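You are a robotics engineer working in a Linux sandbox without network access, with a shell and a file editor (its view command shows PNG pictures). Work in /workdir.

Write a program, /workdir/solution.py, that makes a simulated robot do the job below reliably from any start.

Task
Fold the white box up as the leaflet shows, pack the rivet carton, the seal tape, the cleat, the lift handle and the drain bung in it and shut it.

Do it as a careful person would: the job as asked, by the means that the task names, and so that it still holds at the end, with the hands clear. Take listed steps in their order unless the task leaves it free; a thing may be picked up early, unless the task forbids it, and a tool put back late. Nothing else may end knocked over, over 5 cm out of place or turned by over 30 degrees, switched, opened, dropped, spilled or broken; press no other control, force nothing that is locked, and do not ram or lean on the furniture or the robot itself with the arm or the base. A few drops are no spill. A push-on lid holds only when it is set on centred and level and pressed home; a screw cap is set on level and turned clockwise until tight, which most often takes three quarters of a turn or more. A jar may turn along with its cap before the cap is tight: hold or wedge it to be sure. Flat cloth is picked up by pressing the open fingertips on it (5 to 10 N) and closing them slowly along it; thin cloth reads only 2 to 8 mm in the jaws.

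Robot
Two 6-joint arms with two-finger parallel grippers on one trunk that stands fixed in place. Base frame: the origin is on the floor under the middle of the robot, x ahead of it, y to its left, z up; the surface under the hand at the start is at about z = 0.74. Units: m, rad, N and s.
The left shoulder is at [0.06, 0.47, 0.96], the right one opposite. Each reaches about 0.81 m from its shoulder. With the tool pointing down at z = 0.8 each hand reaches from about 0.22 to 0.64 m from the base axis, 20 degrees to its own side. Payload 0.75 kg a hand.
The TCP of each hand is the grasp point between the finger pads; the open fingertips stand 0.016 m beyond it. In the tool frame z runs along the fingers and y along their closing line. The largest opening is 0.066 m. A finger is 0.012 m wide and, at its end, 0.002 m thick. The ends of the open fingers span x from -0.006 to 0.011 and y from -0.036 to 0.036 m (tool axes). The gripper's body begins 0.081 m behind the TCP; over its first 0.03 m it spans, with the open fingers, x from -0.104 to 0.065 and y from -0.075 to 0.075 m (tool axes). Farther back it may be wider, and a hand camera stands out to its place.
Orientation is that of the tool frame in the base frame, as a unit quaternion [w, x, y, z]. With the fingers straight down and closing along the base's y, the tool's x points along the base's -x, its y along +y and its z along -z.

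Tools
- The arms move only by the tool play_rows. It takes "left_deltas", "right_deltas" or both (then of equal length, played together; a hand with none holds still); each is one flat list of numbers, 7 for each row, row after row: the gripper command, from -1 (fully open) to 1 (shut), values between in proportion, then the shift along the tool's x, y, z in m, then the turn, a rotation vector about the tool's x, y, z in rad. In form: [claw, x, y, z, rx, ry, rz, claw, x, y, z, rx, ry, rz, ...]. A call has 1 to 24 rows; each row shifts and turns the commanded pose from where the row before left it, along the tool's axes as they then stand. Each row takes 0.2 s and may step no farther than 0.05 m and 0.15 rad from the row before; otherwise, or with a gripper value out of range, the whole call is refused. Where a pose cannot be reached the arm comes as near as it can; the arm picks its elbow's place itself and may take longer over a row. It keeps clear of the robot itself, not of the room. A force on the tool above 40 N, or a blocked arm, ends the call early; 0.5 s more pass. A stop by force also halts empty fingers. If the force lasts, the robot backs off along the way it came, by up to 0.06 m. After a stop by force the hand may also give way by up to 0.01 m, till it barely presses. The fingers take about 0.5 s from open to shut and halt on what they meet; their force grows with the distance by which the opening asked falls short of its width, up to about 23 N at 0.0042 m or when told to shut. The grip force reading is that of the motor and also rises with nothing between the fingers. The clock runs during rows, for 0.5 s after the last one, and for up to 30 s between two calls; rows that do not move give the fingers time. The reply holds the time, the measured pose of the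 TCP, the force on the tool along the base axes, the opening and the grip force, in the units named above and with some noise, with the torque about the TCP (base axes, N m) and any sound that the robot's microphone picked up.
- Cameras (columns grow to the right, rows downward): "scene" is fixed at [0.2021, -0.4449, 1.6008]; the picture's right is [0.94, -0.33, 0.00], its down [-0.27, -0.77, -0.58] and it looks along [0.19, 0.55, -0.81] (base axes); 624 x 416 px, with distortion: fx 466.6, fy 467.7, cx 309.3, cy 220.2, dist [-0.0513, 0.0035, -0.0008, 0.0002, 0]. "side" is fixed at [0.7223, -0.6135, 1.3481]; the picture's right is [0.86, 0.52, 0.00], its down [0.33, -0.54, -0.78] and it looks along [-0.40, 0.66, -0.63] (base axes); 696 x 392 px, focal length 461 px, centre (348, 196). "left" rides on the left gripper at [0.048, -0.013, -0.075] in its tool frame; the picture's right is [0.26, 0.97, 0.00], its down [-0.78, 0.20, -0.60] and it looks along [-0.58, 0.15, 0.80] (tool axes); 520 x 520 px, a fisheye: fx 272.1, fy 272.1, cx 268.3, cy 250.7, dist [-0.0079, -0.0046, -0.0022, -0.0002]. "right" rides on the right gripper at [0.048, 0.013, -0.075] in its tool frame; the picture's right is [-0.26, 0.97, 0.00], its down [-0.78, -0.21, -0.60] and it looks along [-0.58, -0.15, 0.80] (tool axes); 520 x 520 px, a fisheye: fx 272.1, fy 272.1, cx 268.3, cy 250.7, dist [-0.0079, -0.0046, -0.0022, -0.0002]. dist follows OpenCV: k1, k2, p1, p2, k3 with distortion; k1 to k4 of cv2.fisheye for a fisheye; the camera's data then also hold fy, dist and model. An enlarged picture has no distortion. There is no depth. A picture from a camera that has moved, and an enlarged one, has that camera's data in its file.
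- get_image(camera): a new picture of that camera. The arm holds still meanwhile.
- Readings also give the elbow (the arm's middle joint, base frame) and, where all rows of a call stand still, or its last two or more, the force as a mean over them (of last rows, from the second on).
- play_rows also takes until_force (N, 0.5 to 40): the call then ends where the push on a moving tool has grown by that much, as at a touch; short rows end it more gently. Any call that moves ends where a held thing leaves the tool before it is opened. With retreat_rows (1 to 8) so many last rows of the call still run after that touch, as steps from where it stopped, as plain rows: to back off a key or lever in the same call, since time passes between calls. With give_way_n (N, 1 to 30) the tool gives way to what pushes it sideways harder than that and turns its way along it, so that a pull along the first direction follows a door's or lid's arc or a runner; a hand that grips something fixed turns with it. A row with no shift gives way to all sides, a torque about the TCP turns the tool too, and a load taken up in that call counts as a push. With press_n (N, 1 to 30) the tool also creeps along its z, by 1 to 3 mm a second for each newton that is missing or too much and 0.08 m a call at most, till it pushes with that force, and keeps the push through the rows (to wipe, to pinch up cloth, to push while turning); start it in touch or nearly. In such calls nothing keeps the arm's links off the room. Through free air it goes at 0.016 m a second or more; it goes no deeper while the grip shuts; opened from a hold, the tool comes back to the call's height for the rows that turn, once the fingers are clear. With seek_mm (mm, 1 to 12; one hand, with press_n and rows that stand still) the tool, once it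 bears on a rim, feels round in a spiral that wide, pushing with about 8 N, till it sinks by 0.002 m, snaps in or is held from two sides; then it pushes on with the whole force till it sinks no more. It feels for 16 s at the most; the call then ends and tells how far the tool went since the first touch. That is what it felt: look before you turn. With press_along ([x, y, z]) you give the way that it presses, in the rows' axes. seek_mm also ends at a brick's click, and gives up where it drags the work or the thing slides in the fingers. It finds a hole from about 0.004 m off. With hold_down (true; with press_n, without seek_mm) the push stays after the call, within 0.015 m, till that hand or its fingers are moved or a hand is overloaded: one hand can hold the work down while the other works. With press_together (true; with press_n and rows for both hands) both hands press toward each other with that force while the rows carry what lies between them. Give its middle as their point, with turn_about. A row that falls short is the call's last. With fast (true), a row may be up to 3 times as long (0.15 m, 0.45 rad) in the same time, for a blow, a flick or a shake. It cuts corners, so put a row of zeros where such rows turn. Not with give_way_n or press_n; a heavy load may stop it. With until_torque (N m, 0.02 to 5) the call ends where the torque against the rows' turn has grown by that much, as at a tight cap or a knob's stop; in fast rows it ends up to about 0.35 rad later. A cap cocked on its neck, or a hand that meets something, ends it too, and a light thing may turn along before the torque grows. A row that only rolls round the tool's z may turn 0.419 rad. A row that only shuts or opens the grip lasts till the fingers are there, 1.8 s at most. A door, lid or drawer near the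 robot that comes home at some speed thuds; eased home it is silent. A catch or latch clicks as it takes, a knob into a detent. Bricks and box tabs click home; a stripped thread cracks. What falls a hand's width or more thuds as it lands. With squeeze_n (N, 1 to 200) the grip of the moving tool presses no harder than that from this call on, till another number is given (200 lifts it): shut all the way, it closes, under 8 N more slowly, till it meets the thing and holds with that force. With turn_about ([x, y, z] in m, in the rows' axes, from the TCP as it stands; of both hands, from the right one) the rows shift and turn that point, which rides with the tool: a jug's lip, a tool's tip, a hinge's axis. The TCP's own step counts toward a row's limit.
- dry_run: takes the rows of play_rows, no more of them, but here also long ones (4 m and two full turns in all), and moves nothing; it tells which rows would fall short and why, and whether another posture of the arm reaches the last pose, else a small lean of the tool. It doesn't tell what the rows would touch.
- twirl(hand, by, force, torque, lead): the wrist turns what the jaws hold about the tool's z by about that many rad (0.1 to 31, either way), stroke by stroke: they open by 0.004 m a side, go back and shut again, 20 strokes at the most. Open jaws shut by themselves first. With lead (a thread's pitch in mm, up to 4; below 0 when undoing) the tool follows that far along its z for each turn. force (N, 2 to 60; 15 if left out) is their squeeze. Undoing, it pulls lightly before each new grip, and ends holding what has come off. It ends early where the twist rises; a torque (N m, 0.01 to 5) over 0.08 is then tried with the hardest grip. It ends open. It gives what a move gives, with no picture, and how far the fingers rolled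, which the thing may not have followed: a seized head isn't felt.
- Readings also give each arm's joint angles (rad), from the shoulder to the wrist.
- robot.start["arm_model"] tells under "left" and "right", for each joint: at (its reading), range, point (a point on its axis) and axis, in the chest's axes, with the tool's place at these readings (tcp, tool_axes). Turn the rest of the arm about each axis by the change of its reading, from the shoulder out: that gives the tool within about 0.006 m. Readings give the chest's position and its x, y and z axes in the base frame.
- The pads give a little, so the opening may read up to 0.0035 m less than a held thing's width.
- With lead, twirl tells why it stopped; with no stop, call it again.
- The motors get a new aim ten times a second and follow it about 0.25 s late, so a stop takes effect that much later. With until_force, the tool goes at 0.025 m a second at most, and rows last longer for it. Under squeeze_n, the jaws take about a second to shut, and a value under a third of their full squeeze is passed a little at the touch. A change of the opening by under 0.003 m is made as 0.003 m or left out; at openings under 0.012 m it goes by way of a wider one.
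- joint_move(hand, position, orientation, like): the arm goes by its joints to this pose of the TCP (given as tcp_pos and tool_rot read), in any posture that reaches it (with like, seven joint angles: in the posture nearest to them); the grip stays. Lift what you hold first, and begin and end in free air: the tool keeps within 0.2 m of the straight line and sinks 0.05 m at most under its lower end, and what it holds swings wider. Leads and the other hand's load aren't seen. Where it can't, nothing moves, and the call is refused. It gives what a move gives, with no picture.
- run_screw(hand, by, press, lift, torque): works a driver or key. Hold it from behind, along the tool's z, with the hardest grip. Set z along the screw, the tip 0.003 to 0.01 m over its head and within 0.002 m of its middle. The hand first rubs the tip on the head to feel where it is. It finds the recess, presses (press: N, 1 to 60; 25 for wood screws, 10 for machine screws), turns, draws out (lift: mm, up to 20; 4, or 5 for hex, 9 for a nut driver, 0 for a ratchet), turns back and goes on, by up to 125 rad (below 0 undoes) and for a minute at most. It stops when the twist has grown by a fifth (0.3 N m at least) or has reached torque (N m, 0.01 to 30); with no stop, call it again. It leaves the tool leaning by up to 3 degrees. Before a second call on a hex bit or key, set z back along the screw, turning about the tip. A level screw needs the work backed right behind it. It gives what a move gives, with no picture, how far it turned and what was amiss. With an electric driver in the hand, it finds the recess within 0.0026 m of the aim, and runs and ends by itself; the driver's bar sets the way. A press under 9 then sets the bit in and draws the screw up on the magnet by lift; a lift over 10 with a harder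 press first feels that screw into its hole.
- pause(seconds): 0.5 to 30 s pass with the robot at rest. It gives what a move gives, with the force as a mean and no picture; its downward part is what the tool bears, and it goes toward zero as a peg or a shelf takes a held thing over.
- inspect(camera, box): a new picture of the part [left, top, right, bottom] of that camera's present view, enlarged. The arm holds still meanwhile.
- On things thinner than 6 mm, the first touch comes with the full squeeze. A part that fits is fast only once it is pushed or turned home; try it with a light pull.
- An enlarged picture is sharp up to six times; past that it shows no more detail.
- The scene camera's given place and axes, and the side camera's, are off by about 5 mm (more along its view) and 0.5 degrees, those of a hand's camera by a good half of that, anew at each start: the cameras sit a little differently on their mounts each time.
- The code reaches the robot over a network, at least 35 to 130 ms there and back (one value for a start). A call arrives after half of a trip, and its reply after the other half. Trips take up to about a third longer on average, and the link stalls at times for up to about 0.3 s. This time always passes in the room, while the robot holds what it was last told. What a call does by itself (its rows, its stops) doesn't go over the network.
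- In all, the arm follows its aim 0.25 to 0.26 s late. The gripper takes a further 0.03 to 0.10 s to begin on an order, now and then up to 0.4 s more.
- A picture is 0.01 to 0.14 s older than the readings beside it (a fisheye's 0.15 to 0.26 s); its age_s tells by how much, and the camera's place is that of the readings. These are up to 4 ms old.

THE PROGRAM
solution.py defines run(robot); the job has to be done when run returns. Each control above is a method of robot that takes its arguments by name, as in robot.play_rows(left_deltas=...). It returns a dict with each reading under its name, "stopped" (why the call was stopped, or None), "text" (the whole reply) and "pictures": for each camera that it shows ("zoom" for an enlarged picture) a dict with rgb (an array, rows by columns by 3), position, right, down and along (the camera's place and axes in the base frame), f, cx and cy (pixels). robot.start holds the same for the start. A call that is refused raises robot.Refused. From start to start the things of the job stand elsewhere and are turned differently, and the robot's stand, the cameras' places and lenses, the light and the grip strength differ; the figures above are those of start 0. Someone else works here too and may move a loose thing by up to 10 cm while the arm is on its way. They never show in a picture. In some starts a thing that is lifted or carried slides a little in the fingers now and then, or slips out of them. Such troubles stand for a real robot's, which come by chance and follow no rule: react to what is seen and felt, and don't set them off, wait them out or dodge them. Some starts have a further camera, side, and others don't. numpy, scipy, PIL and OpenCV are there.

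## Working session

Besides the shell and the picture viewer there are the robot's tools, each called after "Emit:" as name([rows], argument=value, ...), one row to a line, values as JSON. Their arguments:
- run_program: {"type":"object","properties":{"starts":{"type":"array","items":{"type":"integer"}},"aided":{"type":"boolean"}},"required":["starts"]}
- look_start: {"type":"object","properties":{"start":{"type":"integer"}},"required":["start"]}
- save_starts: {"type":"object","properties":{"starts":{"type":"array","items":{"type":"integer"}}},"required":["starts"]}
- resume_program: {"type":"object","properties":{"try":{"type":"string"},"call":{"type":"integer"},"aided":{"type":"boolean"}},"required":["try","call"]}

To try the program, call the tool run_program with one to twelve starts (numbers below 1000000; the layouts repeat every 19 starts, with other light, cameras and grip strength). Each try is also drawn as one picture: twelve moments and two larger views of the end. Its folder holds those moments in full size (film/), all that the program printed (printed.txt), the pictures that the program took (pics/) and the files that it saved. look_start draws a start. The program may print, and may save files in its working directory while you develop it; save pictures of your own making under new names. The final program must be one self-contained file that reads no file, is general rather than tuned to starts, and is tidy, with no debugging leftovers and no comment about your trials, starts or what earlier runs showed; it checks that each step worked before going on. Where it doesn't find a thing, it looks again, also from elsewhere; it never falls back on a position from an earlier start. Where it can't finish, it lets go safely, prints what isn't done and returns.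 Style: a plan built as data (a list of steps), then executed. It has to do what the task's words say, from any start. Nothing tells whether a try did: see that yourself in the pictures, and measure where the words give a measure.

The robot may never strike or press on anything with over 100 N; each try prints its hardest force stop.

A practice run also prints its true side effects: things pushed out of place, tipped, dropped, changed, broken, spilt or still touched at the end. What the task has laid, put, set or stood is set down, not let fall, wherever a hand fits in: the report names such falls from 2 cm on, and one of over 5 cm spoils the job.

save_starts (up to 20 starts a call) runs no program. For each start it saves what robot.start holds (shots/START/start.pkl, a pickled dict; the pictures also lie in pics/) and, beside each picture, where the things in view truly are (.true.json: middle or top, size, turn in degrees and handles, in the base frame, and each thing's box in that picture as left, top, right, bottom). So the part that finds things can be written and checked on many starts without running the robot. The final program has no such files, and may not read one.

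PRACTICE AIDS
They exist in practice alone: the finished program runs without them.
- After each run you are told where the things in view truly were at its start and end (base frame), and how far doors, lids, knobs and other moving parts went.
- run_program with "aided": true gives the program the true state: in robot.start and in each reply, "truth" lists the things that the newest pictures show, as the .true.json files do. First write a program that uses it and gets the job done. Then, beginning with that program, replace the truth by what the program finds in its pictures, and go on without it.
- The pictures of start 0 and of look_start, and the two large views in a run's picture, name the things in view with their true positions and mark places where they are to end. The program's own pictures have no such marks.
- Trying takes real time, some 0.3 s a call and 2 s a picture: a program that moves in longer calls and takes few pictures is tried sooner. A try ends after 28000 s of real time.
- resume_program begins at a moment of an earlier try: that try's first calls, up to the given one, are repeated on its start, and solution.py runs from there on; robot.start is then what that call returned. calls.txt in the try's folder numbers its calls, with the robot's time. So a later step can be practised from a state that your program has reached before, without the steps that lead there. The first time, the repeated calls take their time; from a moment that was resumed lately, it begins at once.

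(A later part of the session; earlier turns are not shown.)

View /workdir/pics/a.png

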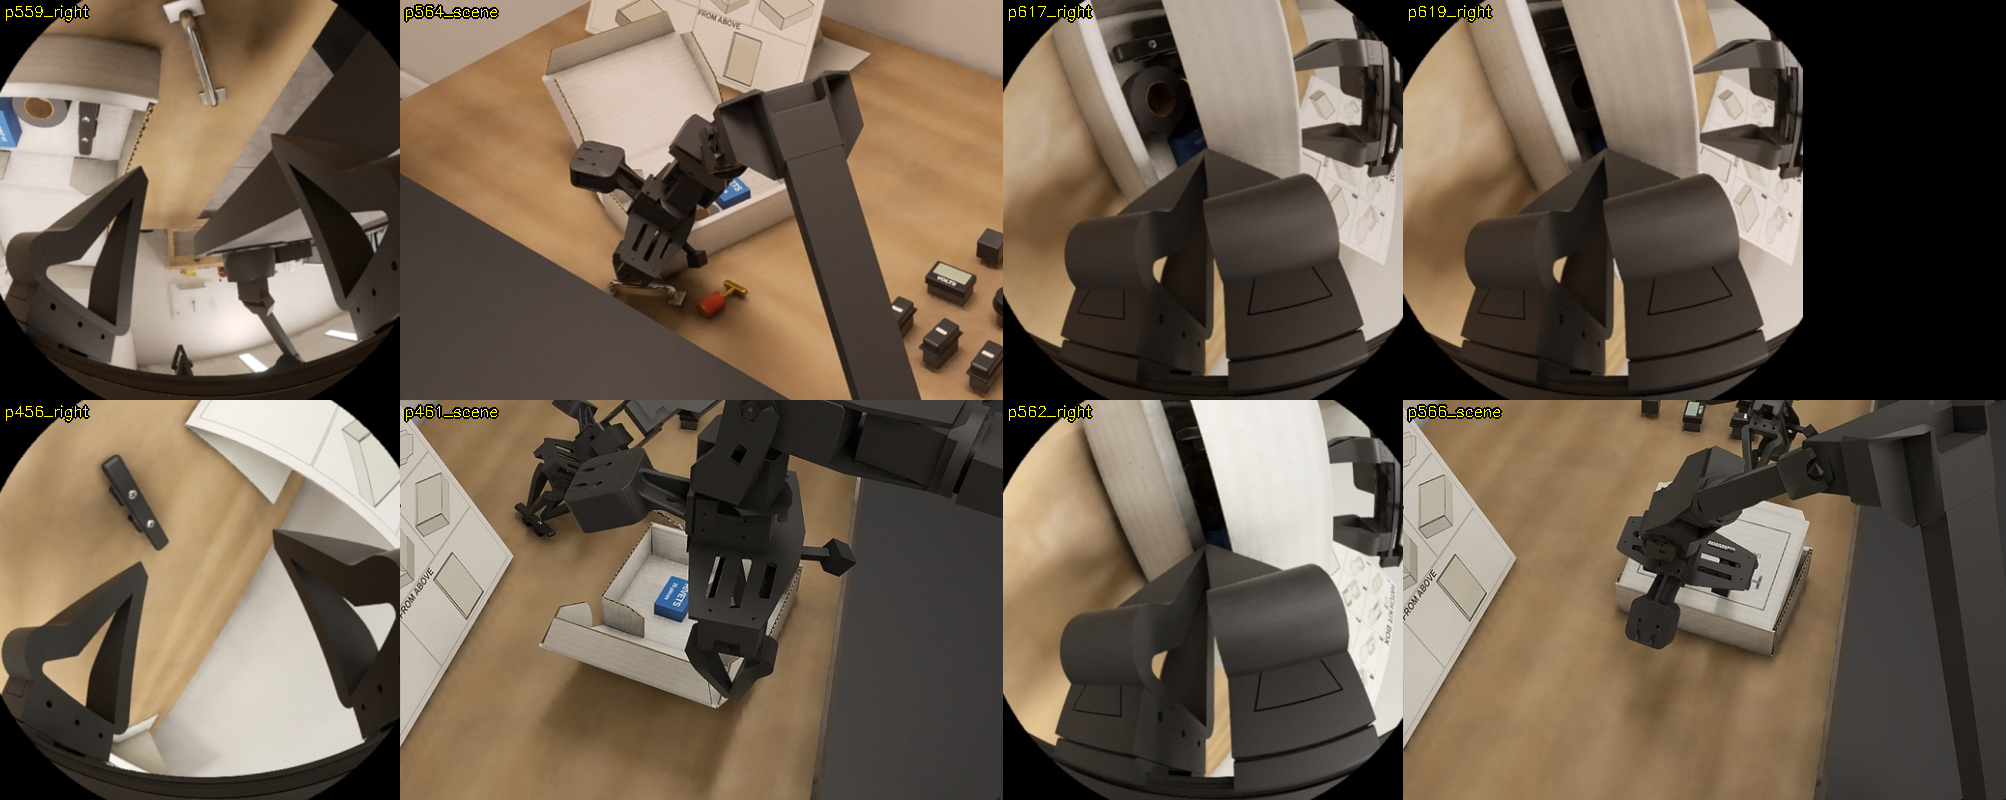

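```bash
cd /workdir && cat dev/packing.py; sed -n '/^THINGS/,/^]/p;/def grips/,/^$/p;/def align/,/^$/p' dev/things.py | cut -c1-200
```

```text
# ---------------------------------------------------------------- planning how a thing gets into the box
class Packer:
    """Finds a hand, a grip and a place to set a thing down: in the box, or first at a handier spot on the table."""

    def __init__(self, rig, box, thing):
        self.rig, self.box, self.thing, self.balls = rig, box, thing, box_balls(box, 0.015)
        self.ways = [(hand, grip) for grip in thing.grips() for hand in HANDS[::-1]]
        self.into_box = {}
        for hand, grip in self.ways:
            room, slot = max(((self.room(hand, grip, t), t) for t in slots(box, thing, grip[0])), key=first)
            if room > 0 and (grip[2] == 0 and thing.width(grip[0]) == thing.grip[2]):
                self.into_box[hand, grip] = slot

    def room(self, hand, grip, t):
        """The spare room of a hand at the thing, if that lay at t, and on its way up from there."""
        rig, goal = self.rig, grasp(self.thing, t, *grip)
        room = min(joint_room(rig.joints_for(hand, g)) for g in (goal, goal.but(UP * CARRY)))
        if room < -0.004:
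            return room - 1
        q = rig.joints_for(hand, goal)
        if in_tray(self.box, t):
            gap = goal.gap - 0.01
            return min(rig.room(**{hand: goal}), tray_room(self.box, rig.cal.tool(hand, q), gap, body(hand, q, gap)))
        return min(room, rig.room(**{hand: goal}), apart(body(hand, q, goal.gap), self.balls) - 0.012)

    def takes(self, ways, t):
        """These ways to take the thing at t with their room, the best first."""
        return sorted(((min(self.room(*way, t), 0.003), way) for way in ways), key=first, reverse=True)

    def spots(self):
        """Free places on the table, the nearest first."""
        spots = table_grid((0.45, -0.05), 0.2, 0.025, TABLE).reshape(-1, 3)
        for p in sorted(spots, key=lambda p: np.linalg.norm(p - self.thing.t[:3, 3])):
            ball = np.array([[*p, self.thing.size[0] / 2 + 0.012]])
            if p[0] > 0.29 and min(self.rig.ground.room(ball), apart(ball, self.balls)) > 0 and not in_tray(self.box, pose(p, DOWN)):
                yield from (pose(p, rz(yaw)) for yaw in np.radians(np.arange(0, 360, 30)))

    def plan(self):
        direct = self.takes(self.into_box, self.thing.t)[:1]
        takes = self.takes(self.ways, self.thing.t)
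        if not direct or direct[0][0] < min(takes[0][0] - 0.004, 0):
            takes = [way for room, way in takes[:6] if room > max(takes[0][0] - 0.002, -0.02)]
            for t in self.spots() if takes else ():
                way = next((way for way in takes if self.room(*way, t) > 0), None)
                if way and any(self.room(*onward, t) > 0.005 for onward in self.into_box):
                    return *way, t
        require(direct and direct[0][0] > -0.02, f"no hand can get at the {self.thing.name}")
        return *direct[0][1], self.into_box[direct[0][1]]
    def grips(self):
        """The ways (turn, lean along, lean across) to take it, the plainest first."""
        narrow = self.grip[2] < 0.025
        turns = range(0, 360, 15 if self.round else 180 if narrow else 90)
        ways = itertools.product(turns, range(-48, 49, 8), (-36, -18, 0, 18, 36) if narrow else [0])
        return sorted(ways, key=lambda way: abs(way[1]) + 2 * abs(way[2]) + 2000 * self.width(way[0]))

    def align(self, t):
        """Of the turns in which it looks the same, take the one nearest to t; tells whether it lies about there."""
        turns = np.radians(np.arange(0, 360, 1 if self.round else 360 if self.grip[0] else 180))
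        self.t = max((self.t @ pose((0, 0, 0), rz(a)) for a in turns), key=lambda option: option[:3, 0] @ t[:3, 0])
        return np.linalg.norm(difference(self.t, t) * [1, 1, 1, 0, 0, 0.08]) < 0.01

THINGS = [
    ("rivet carton", (56, 38, 20), [("blue", 11, -14, 28, 38), ("blue", 11, 14, 28, 38)], (0, 12, 38), (31, 6), 7),
    ("seal tape", (50, 50, 19), [("dark", 14, 19, 12, 0), ("core", 19, 0, 18, 0)], (0, 12, 50), (-23, -22), 12),
    ("cleat", (86, 18, 19), [("dark", 14, x, 28, 12) for x in (-29, 0, 29)], (0, 15, 12), (-63, 0), 20),
    ("lift handle", (94, 22, 22), [("steel", 18, -18, 36, 7), ("steel", 18, 18, 36, 7),
                                   ("steel", 2, -40, 13, 21), ("steel", 2, 40, 13, 21)], (0, 18, 8), (66, 0), 20),
    ("drain bung", (54, 38, 20), [("red", 10, -14, 24, 20), ("brass", 9, 23, 7, 36), ("brass", 9, 10, 20, 5)],
     (-10, 10, 20), (-21, 33), 15),
]
```

```bash
cd /workdir && cat dev/vt.py dev/rewatch.py | cut -c1-220
```

```text
exec(open('/workdir/dev/load.py').read())
TRUE_NAME = {'front wall': 'front', 'wall top': 'top', 'inner wall': 'inner', 'back wall': 'back', 'lid': 'lid', 'lid flap': 'flap'}
for a_, b_ in (('left', 'near'), ('right', 'far')):
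    TRUE_NAME.update({a_ + ' side': b_, a_ + ' front ear': b_ + ' front ear', a_ + ' back ear': b_ + ' back ear', a_ + ' lid wing': b_ + ' wing'})
def short(n): return ''.join(w[0] for w in n.split()) if ' ' in n else n
def view_of(run,e):
    d=glob.glob(f'/workdir/runs/{run}*')[0]; t=e['t']
    v=View(dict(rgb=cv2.imread(glob.glob(f"{d}/p{e['n']:03d}_*")[0])[:,:,::-1].copy(),f=e['f'][0],fy=e['f'][1],cx=e['c'][0],cy=e['c'][1],model=e['model'],dist=e['dist'],right=t[:3,0],down=t[:3,1],along=t[:3,2],position=t
    return v
def true_box(es,box):
    b=box.copy(); seen=set()
    for e in es:
        for t in e.get('truth') or []:
            if t['name']=='white box': b.t=Box(*t['centre'][:2],np.radians(t['yaw'])).t
            elif 'now' in t and t['name'][10:] in TRUE_NAME: b[TRUE_NAME[t['name'][10:]]]=t['now']; seen.add(TRUE_NAME[t['name'][10:]])
    return b,seen
def draw(v,box):
    im=v.rgb[:,:,::-1].copy(); p,u,n,free=v.rims(box)
    for q in u[free]: cv2.circle(im,tuple(np.round(q).astype(int)),1,(0,0,255),-1)
    return im
def sheet(ims,h=420,cols=4,f='/workdir/pics/a.png'):
    ims=[cv2.resize(i,(int(i.shape[1]*h/i.shape[0]),h),interpolation=cv2.INTER_AREA) for i in ims]
    rows=[np.hstack(ims[k:k+cols]) for k in range(0,len(ims),cols)]; W=max(r.shape[1] for r in rows)
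    cv2.imwrite(f,np.vstack([np.pad(r,((0,0),(0,W-r.shape[1]),(0,0))) for r in rows]))
def watch_at(run,n):
    j,log=load(run); k,loose=log[n]['watch']; es=[log[i] for i in range(n-k+1,n+1)]
    b=Box(0,0,0); b.t,b.angles=es[0]['box'][0].copy(),es[0]['box'][1].copy()
    return b,[view_of(run,e) for e in es],loose,es
def crop(v,im,p,r):
    u=v.project(p); k=int(v.f[0]*r/np.linalg.norm(p-v.t[:3,3])); return cv2.getRectSubPix(im,(2*k,2*k),tuple(map(float,u)))
exec(open('/workdir/dev/vt.py').read())
import sys
for run in sys.argv[1:]:
    j,log=load(run); out=[]
    for n,e in log.items():
        if 'watch' in e and e['watch'][1]:
            b,V,loose,es=watch_at(run,n); tb,seen=true_box(es,b); m,s=locate(b,V,.025,loose)
            out+=[f'{short(k)}{b[k]:.0f}'+(f'/{tb[k]:.0f}@{n}' if abs(tb[k]-b[k])>3 else '') for k in loose if k in seen]
    print(run,*out)
```

```bash
cd /workdir && cat >> dev/vt.py <<'E'
_watch_at=watch_at
def watch_at(run,n):
    b,V,loose,es=_watch_at(run,n)
    if abs(b['top']-83)<1e-3: a=b.angles.copy(); b.lock(); b.angles=a
    return b,V,loose,es
def drawm(v,box):
    im=v.rgb[:,:,::-1].copy(); p,u,n,free=v.rims(box)
    for q,m in zip(u[free],v.matched[free]): cv2.circle(im,tuple(np.round(q).astype(int)),1+(len(im)>600),(0,200,0) if m else (0,0,255),-1)
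    return im
E
python3 - <<'E'
exec(open('/workdir/dev/vt.py').read())
ims=[]
for n in (533,554):
    b,V,loose,es=watch_at('055_start7',n); tb,_=true_box(es,b); print((difference(tb.t,b.t)*1000).round()); m,s=locate(b,V,.012,loose); print(m.sum(),s.sum(),(difference(tb.t,b.t)*1000).round())
    ims+=[drawm(v,b) for v in V]
sheet(ims,480,3)
E
```

```text
[-0. -3. -0.  0.  0. -6.]
171 488 [ 4. -7. -0.  0. -0. -0.]
[ 1. -3. -0.  0. -0. -2.]
270 548 [ 1. -3. -0.  0. -0.  2.]
```

View /workdir/pics/a.png

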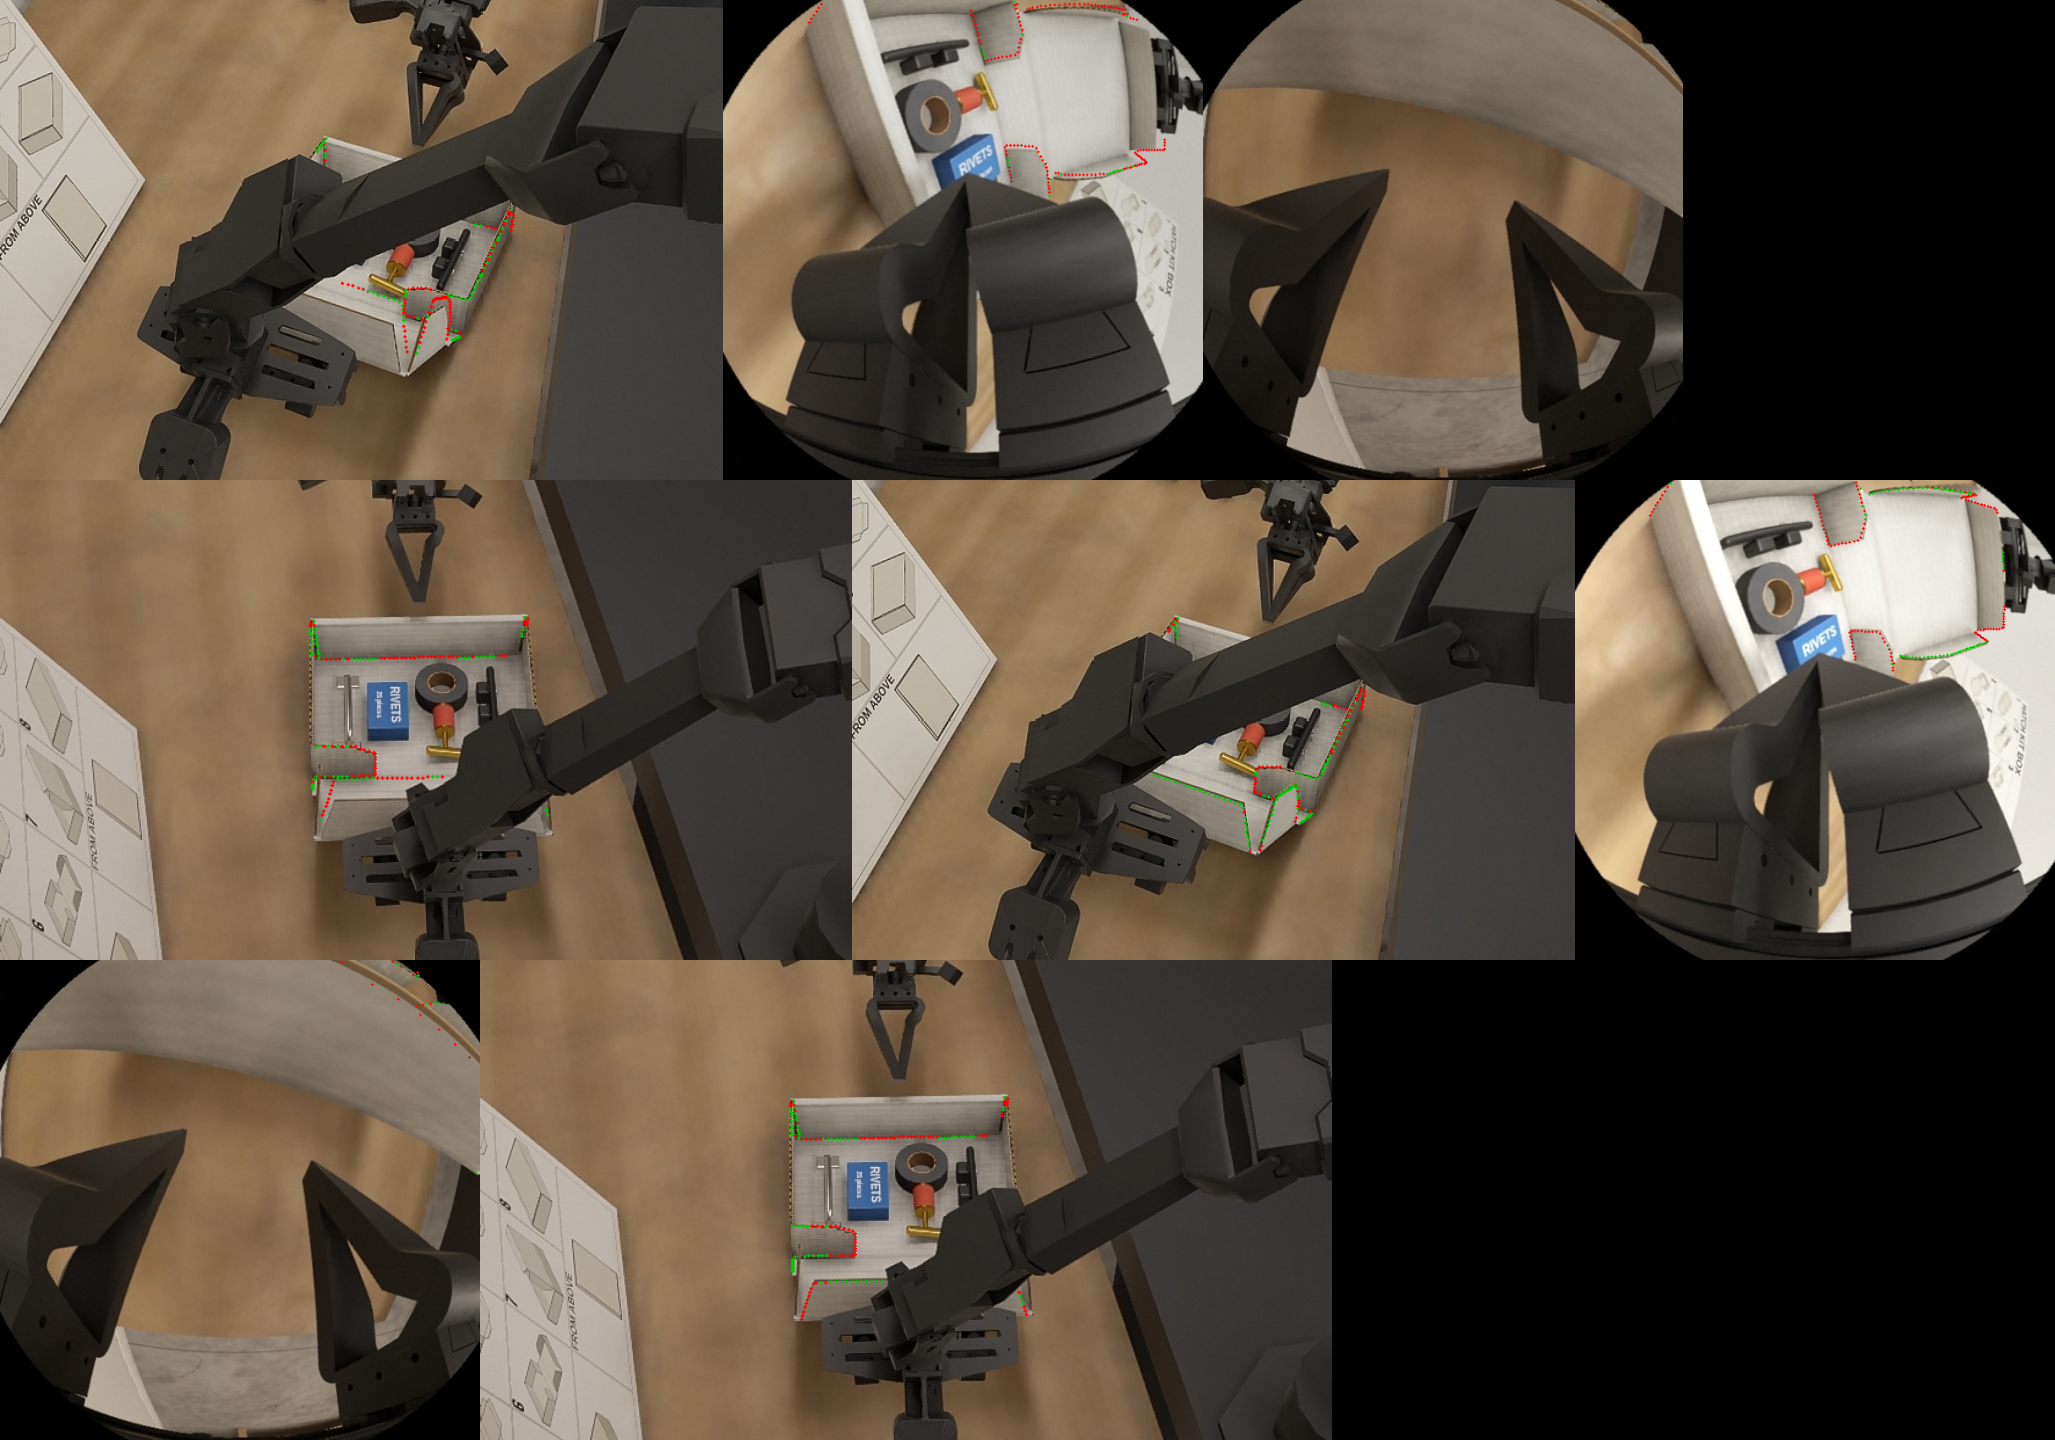

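```bash
cd /workdir && python3 - <<'E'
exec(open('dev/ed.py').read())
ed('base','[0.035, 3.10]','[0.035, 2.95]')
cut('moves','ear_roll','ear_skim')
ed('moves','def ear_pinch(','def edge_lift(')
put('moves','''
def edge_lift(box, s, angle, squeeze=0, lift=0, out=0):
    """The outer fingertip bears on the edge of a side that stands at angle, and drags it upwards."""
    u, up = polar(49.5 + out, angle) + polar(1.5, angle - 90)
    outward, rise = polar(lift, angle + 90) - polar(squeeze, angle)
    return at(box, (s * (101.5 + u), -62, 1.5 + up), lean(9, 90 + 90 * s), -90, 60, (s * outward, 0, rise), 90 - 90 * s)


def wing_pinch(box, s, steps, out=0):
    """One finger on the wing's edge, the other behind the lid; each step is the wing's angle and the jaws' skew."""
    name, path = SIDES[s] + " wing", []
    for angle, skew in steps:
        along, across = polar(42, 180 - angle - skew)
        gap = across + 3 + (along + 7 * np.sign(skew)) * np.tan(np.radians(skew))
        path.append(grip(box.copy({name: 180 - skew}), name, (96.5 + along - out) * s, 225, 8 * s - 90, 1,
                         gap, gap / 2 - across - 1.5))
    return path


def backed(goal, distance, gap=None):
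    """The goal drawn back along the fingers."""
    return goal.but(-distance * goal.r[:, 2], gap=goal.gap if gap is None else gap, push=(0, 0, 0))


def raised(goal, height):
    """The goal raised by the steepest way along the faces of the jaws."""
    way = UP - goal.r[:, 1] * goal.r[2, 1]
    return goal.but(way * height / way[2])


def flap_push(box, lid, flap, clear=0):
    """The shut fingertips on the outside of the flap."""
    up, v = polar(142.9, -lid) + polar(23, -lid - flap) + polar(3 + clear, 90 - lid - flap)
    return at(box, (0, 76.5 + v, 50.6 + up), lean(50, 90), 180, 0, (0, np.interp(flap, [70, 100], [0, 4]), 0))
''')
put('job','''
    def find_box(self, creases, shift=0.13):
        """Look for the box with both hands, from one side after another."""
        loose = {name: (-10, 125) for name in creases}
        for heading in (0, 50, -50):
            x, y = np.clip(self.box.t[:2, 3], (0.3, 0.05), (0.42, 0.3))
            self.tour("left", [((x, y + 0.1, 0.25), 15, -60, 150 + heading)])
            self.tour("right", [((x, y - 0.22, 0.2), 30, 70, 250 + heading)])
            with contextlib.suppress(Trouble):
                return self.watch(*HANDS, shift=shift, loose=loose)
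        raise Trouble("the box was not found")

    def make_room(self, paths, things=()):
        """Bring the box to where the hands have room for these paths and for taking these things."""
        for _ in range(7):
            step = difference(self.best_place(paths, things).t, self.box.t)
            length = np.linalg.norm(step * [1, 1, 1, 0, 0, 0.15])
            if length < 0.008:
                return
            way = [self.box.put(*(self.box.t[:2, 3] + k * step[:2]), self.box.yaw + k * step[5]) for k in np.linspace(0, 1, 6)]
            sides = [s for s in SIDES if self.box[SIDES[s]] > 75]
            self.leave_tray()
            self.drag(way, sides) if sides else self.slide(way, length)

    def fold_side(self, s):
        name = SIDES[s]

        def paths(box):
            yield {"left": [side_push(box, s, 19, 10), side_push(box, s, 150)], "right": front_pins(box)[0]}
            if box[name] < 14:
                yield {"left": [edge_lift(box, s, 0, out=7), edge_lift(box, s, 52)], "right": firm_pin(box, s)}

        if self.box[name] < 82:
            self.make_room(paths)
            if self.box[name] < 14:
                self.start_side(s)
            self.raise_side(s)
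        require(self.box[name] > 80, "the side does not stay up")

    def start_side(self, s):
        """Drag the side up by its edge, so far that it stays off the table."""
        rig, box, name = self.rig, self.box, SIDES[s]
        self.go("left", edge_lift(box, s, 0, out=7), 0.012)
        rig.settle("left", 0.0015, tries=2)
        self.press(right=firm_pin(box, s))
        rig.move(speed=0.03, left=[edge_lift(box, s, 0, 0, -2, 7), edge_lift(box, s, 0, 5, -3)])
        rig.move(speed=0.045, rest=3, left=[edge_lift(box, s, 0, 21, -3)] + [edge_lift(box, s, a, 21, 6) for a in range(0, 53, 13)])
        show("edge"), peek()
        rig.move(left=edge_lift(box, s, 22, 5), right=firm_pin(box, s).but(push=-10 * UP))
        self.box[name] = 20
        rig.move(left=[edge_lift(box, s, 15, out=12), side_push(box, s, 20, 14).but(UP * 0.05)])
        self.watch("left", shift=0.03, loose={name: (0, 40)})
        require(self.box[name] > 12, "the side did not come off the table")

    def crease_wing(self, s):
        """Pinch the wing down on the lid, rolling the hand so that nothing has to slide; it springs back to square."""
        rig, name = self.rig, SIDES[s] + " wing"

        def path(box):
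            return wing_pinch(box, s, ((74, 38), (95, 24), (116, 4), (132, -12), (143, -18), (165, 0)))

        if self.box[name] < 88:
            self.make_room(lambda box: [{"right": wall_grip(box), "left": [backed(path(box)[0], 0.105, OPEN)] + path(box)[::2]}])
            self.hold_tray()
            self.go("left", backed(path(self.box)[0], 0.105, OPEN))
            self.watch("left", loose={"back": (20, 65)})
            rig.move(speed=0.07, left=path(self.box)[0].but(gap=OPEN))
            rig.settle("left", 0.002, tries=2)
            rig.move(speed=0.05, rest=14, left=path(self.box)[:1] * 2 + path(self.box))
            show(name, "left"), peek(0, 100, 0.16, w=80)
            rig.move(speed=0.07, left=wing_pinch(self.box, s, ((145, 8), (125, 17), (105, 25), (85, 32)), 8))
            self.box[name] = 93
            self.let_go("left", OPEN, 0.105)
            self.watch("left", loose={"back": (20, 65), name: (50, 110)})
        require(self.box[name] >= 88, "the wing does not stay square")

    def shut_lid(self):
        """Raise the back wall, fold the lid down with the wings inside, tuck the flap in and press the lid home."""
        rig = self.rig
        rig.ground.mark(self.loose_things())
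        self.make_room(lambda box: [{"left": lid_raise(box)[::3], "right": wall_stop(box)},
                                    {"left": [lid_push(box, a, 60) for a in (62, 68, 81)],
                                     "right": [flap_push(box, *a) for a in ((62, 64), (68, 116), (76, 110))]}])
        self.park()
        self.find_box(["back"], 0.015)
        box = self.box
        self.go("left", lid_raise(box)[0])
        self.press(right=wall_stop(box))
        self.box = box.copy({"back": 50, "lid": 38})
        rig.move(speed=0.08, left=lid_raise(box))
        rig.move(speed=0.04, left=[lid_push(box, a, 60, 2) for a in np.linspace(max(box["lid"], 30), 66, 4)])
        _, v, z = self.local("left")
        lid, flap = np.degrees(np.arctan2(76.5 - v, z - 50.6)) + 2, min(box["flap"], 90)
        show(f"lid {lid:.0f}"), peek(r=0, cams=["right"])
        require(lid > 56, "the wings did not go in")
        rig.move(left=rig.here("left").but(push=-3 * UP),
                 right=[wall_stop(box).but(push=(0, 0, 0))] + [at(box, (0, -108, z), lean(50, 90), 180, 0) for z in (70, 120)]
                 + [flap_push(box, lid, flap, 20)])
        rig.move(speed=0.04, right=[flap_push(box, lid, a) for a in np.linspace(flap, 118, 4)])
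        show("tuck"), peek(r=0, cams=["right"])
        rig.move(speed=0.03, left=[lid_push(box, a, 60, 6) for a in (70, 76, 84)],
                 right=[flap_push(box, *a) for a in ((lid + 2, 118), (72, 116), (76, 110))])
        show("in"), peek(r=0, cams=["right"])
        rig.move(right=[at(box, (0, -110, 75), lean(50, 90), 180, 0), at(box, (0, -150, 80), lean(50, 90), 180, 60)])
        show("away", "left")
        require(self.local("left")[2] < 66, "the flap did not go in")
        rig.move(speed=0.04, rest=3, left=lid_push(box, 90, 60, 20))
        show("down", "left"), peek(r=0, cams=["right"])
        self.box = box.copy({"back": 88, "lid": 92, "flap": 88})
        self.lift("left", by=0.12)
        rig.wait(3)
        self.pictures(HANDS, 0.1)
''')
put('moves','''
def front_pins(box):
    """Ways for the right hand to hold the blank down by its flat front."""
    return [pin(box, -10, -100, 38, 80, 16), pin(box, -50, -165, 38, 85, 14), pin(box, 70, -165, 32, 80, 14, 0, 90)]


def firm_pin(box, s):
    """The hold that withstands a hard push on a side's edge."""
    return pin(box, -15 * s, -74, 38, 80, 26, 60)
''')
ed('job','def slide(self, way):\n        """Slide the flat blank with both hands pressing on it."""','def slide(self, way, length):\n        """Slide the flat blank with both hands pressing on it; it follows them only in part."""',
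'''        self.box = way[-1]
        self.lift(*HANDS, by=0.08)
        self.watch(*HANDS, shift=0.035)''','''        self.box = way[3]
        self.lift(*HANDS, by=0.08)
        self.watch(*HANDS, shift=0.015 + 0.55 * length)''',
'def best_place(self, paths, wanted=0.006):','def best_place(self, paths, things, wanted=0.006):',
'''            for path in paths(self.box.put(*p)) if''','''            for thing in things:
                room = min(room, 0.2 * (cdist(balls[:, :2], thing.t[None, :2, 3]).min() - 0.06))
            for path in paths(self.box.put(*p)) if''',
'for thing in self.things.values()])\n        self.park()','for thing in self.things.values()], self.loose_things())\n        self.park()',
'''        rig.ground.mark(self.loose_things())
        self.make_room(lambda box: [rig.roomiest(slot_reach(box, h, thing) for h in HANDS)])
        for _ in range(8):
            if thing.t is None:
                self.seek_thing(thing, [])
''','''        for _ in range(8):
            if thing.t is None:
                self.seek_thing(thing, [])
            rig.ground.mark(self.loose_things())
            self.make_room(lambda box: [rig.roomiest(slot_reach(box, h, thing) for h in HANDS)], [thing])
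''',
'rig.move(**{hand: take.but(UP * 0.028)})','rig.move(**{hand: raised(take, 0.028)})',
'''[here] * 4 + [here.but(UP * CARRY * arrived)]''','''[here] * 4 + [raised(here, 0.025), raised(here, 0.025).but(UP * (CARRY - 0.025))] * arrived''',
'return abs(rig.gap(hand) - width) < 0.3 * width + 0.003','return bool(abs(rig.gap(hand) - width) < 0.3 * width + 0.003)')
E
python3 dev/mk.py all; cat dev/dry.py dev/dryall.sh | cut -c1-200
```

```text
# python3 dev/dry.py STARTS : runs the plan with a perfect fake robot in the true world; prints places and clearance warnings
import sys,types,os
os.makedirs('/tmp/dry',exist_ok=True); src=open('/workdir/solution.py').read(); os.chdir('/tmp/dry')
exec(compile(src,'/workdir/solution.py','exec')); exec(open('/workdir/dev/world.py').read())
OUT=[]
def print(*a,**k):
    if a[0].startswith('  ??'):
        if a[2][0]<-2: OUT.append(f"[{a[2][0]} {a[2][1]} {a[3]}]")
    elif 'place' in a[0]: OUT.append(f"{JOB.step}:{a[1]}>{a[3]}@{','.join(str(int(x)) for x in a[4])}"+(str(a[5]) if a[3]<0 else ''))
    elif 'plan' in a[0]: OUT.append(a[1][0]+('' if a[3] else '>'))
    else: OUT.append(' '.join(map(str,a)))
def _move(self,speed,rest,trims,squeeze,**paths):
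    self.reply=dict(self.reply); self.robot.n+=1
    self.guard(self.stations({h: p if isinstance(p, list) else [p] for h, p in paths.items()},1))
    for h,p in paths.items():
        for g in p if isinstance(p,list) else [p]:
            if np.abs(self.joints_for(h,g)-self.joints_for(h,self.goal[h])).max()>2.2: OUT.append(f'[jump {h} {where()}]')
            self.goal[h]=g.but(gap=self.goal[h].gap if g.gap is None else g.gap)
        t=fk(h,self.joints_for(h,self.goal[h])); x,y,z,w=Rot.from_matrix(t[:3,:3]).as_quat()
        self.reply.update({h+'_tcp_pos':t[:3,3],h+'_tool_rot':[w,x,y,z]})
    if 'lock_front' in where(): self.clicks=2
def nothing(*a,**k): return True
def require(c,t):
    if not c and 'no hand' in t: raise Trouble(t)
_shift=Job.shift
def shift(self,thing,hand,grip,place):
    self.rig.reply[hand+'_grip_width']=thing.width(grip[0]); return _shift(self,thing,hand,grip,place)
Job.shift=shift
Job.watch=Job.sight=show=peek=compare=Rig.wait=Rig.look=snap=nothing
TRIES=1
for s in map(int,sys.argv[1:]):
    t0=time.time(); spy=Spy(types.SimpleNamespace(start=pickle.load(open(f'/workdir/shots/{s}/start.pkl','rb')),Refused=Exception)); JOB=j=Job(spy); spy.rig=j.rig
    j.box,T=true_world(j.rig,s); j.things={t.name:t for t in T}; j.step=1; j.rig.move(**PARK); OUT.clear()
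    experiment(j); builtins.print(s,*OUT,'cpu',round(time.time()-t0),flush=True)
python3 dev/dry.py 0 1 2 3 4 5 6 7 8 > /tmp/d1 & python3 dev/dry.py 9 10 11 12 13 14 15 16 17 18 > /tmp/d2; wait; cat /tmp/d1 /tmp/d2 | sed -E 's/make_room>//g; s/the other arm/arm/g; s/left/L/g; s/ri
```

```bash
cd /workdir && ls dev && wc -l dev/{base,vision,body,things,rig,moves,packing,job,devtools,all}.py && cat dev/dryall.sh && cat dev/all.py && cat dev/mk.py
```

```text
all.py
base.py
body.py
body0.py
cal0.py
devtools.py
dry.py
dryall.sh
e1.py
e10.py
e11.py
e12.py
e13.py
e14.py
e15.py
e15_works.py
e16.py
e2.py
e3.py
e4.py
e5.py
e6.py
e7.py
e8.py
e9.py
ed.py
fing0.py
fing1.py
flatfit.py
geo0.py
job.py
job_old.py
kin0.py
load.py
mk.py
mont.py
moves.py
o.sh
off.py
p.sh
packing.py
parts.txt
poses.py
rect0.py
rewatch.py
rig.py
sag0.py
sag1.py
sag2.py
sag3.py
simple.py
t.sh
t_top.py
t_vis.py
things.py
tscan.py
vision.py
vt.py
world.py
x1.py
   189 dev/base.py
   426 dev/vision.py
   127 dev/body.py
   121 dev/things.py
   225 dev/rig.py
   246 dev/moves.py
    50 dev/packing.py
   577 dev/job.py
   115 dev/devtools.py
    16 dev/all.py
  2092 total
python3 dev/dry.py 0 1 2 3 4 5 6 7 8 > /tmp/d1 & python3 dev/dry.py 9 10 11 12 13 14 15 16 17 18 > /tmp/d2; wait; cat /tmp/d1 /tmp/d2 | sed -E 's/make_room>//g; s/the other arm/arm/g; s/left/L/g; s/right/R/g; s/:-?[0-9]+>[0-9]@[-0-9,]+//g' | cut -c1-620
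def experiment(j):
    j.step = getattr(j, 'step', 0)
    while j.step < min(len(PLAN), UNTIL):
        what, step, args, creases = PLAN[j.step]
        for attempt in range(TRIES):
            try:
                if attempt:
                    j.stand_back()
                    if j.box: j.find_box(creases)
                step(j, *args); break
            except Trouble as e:
                print('  TROUBLE', j.rig.robot.n, what, '-', str(e)[:100], [f.name for f in traceback.extract_tb(e.__traceback__) if hasattr(Job, f.name)])
                if j.box: peek(0, 0, 0.25)
        else: return
        j.step += 1; snap(what)
UNTIL, TRIES = 99, 3
import sys,base64,glob
exp=sys.argv[1]; st=''
if len(sys.argv)>2: st=base64.b64encode(open(sorted(glob.glob(f'runs/{sys.argv[2]}*/snap_{sys.argv[3]}.pkl'))[0],'rb').read()).decode()
parts=open('dev/parts.txt').read().split()
src=''.join(open(f'dev/{n}.py').read() for n in parts+['devtools',exp])+f'\nSTATE = "{st}"\n'
compile(src,'s','exec'); open('solution.py','w').write(src)
```

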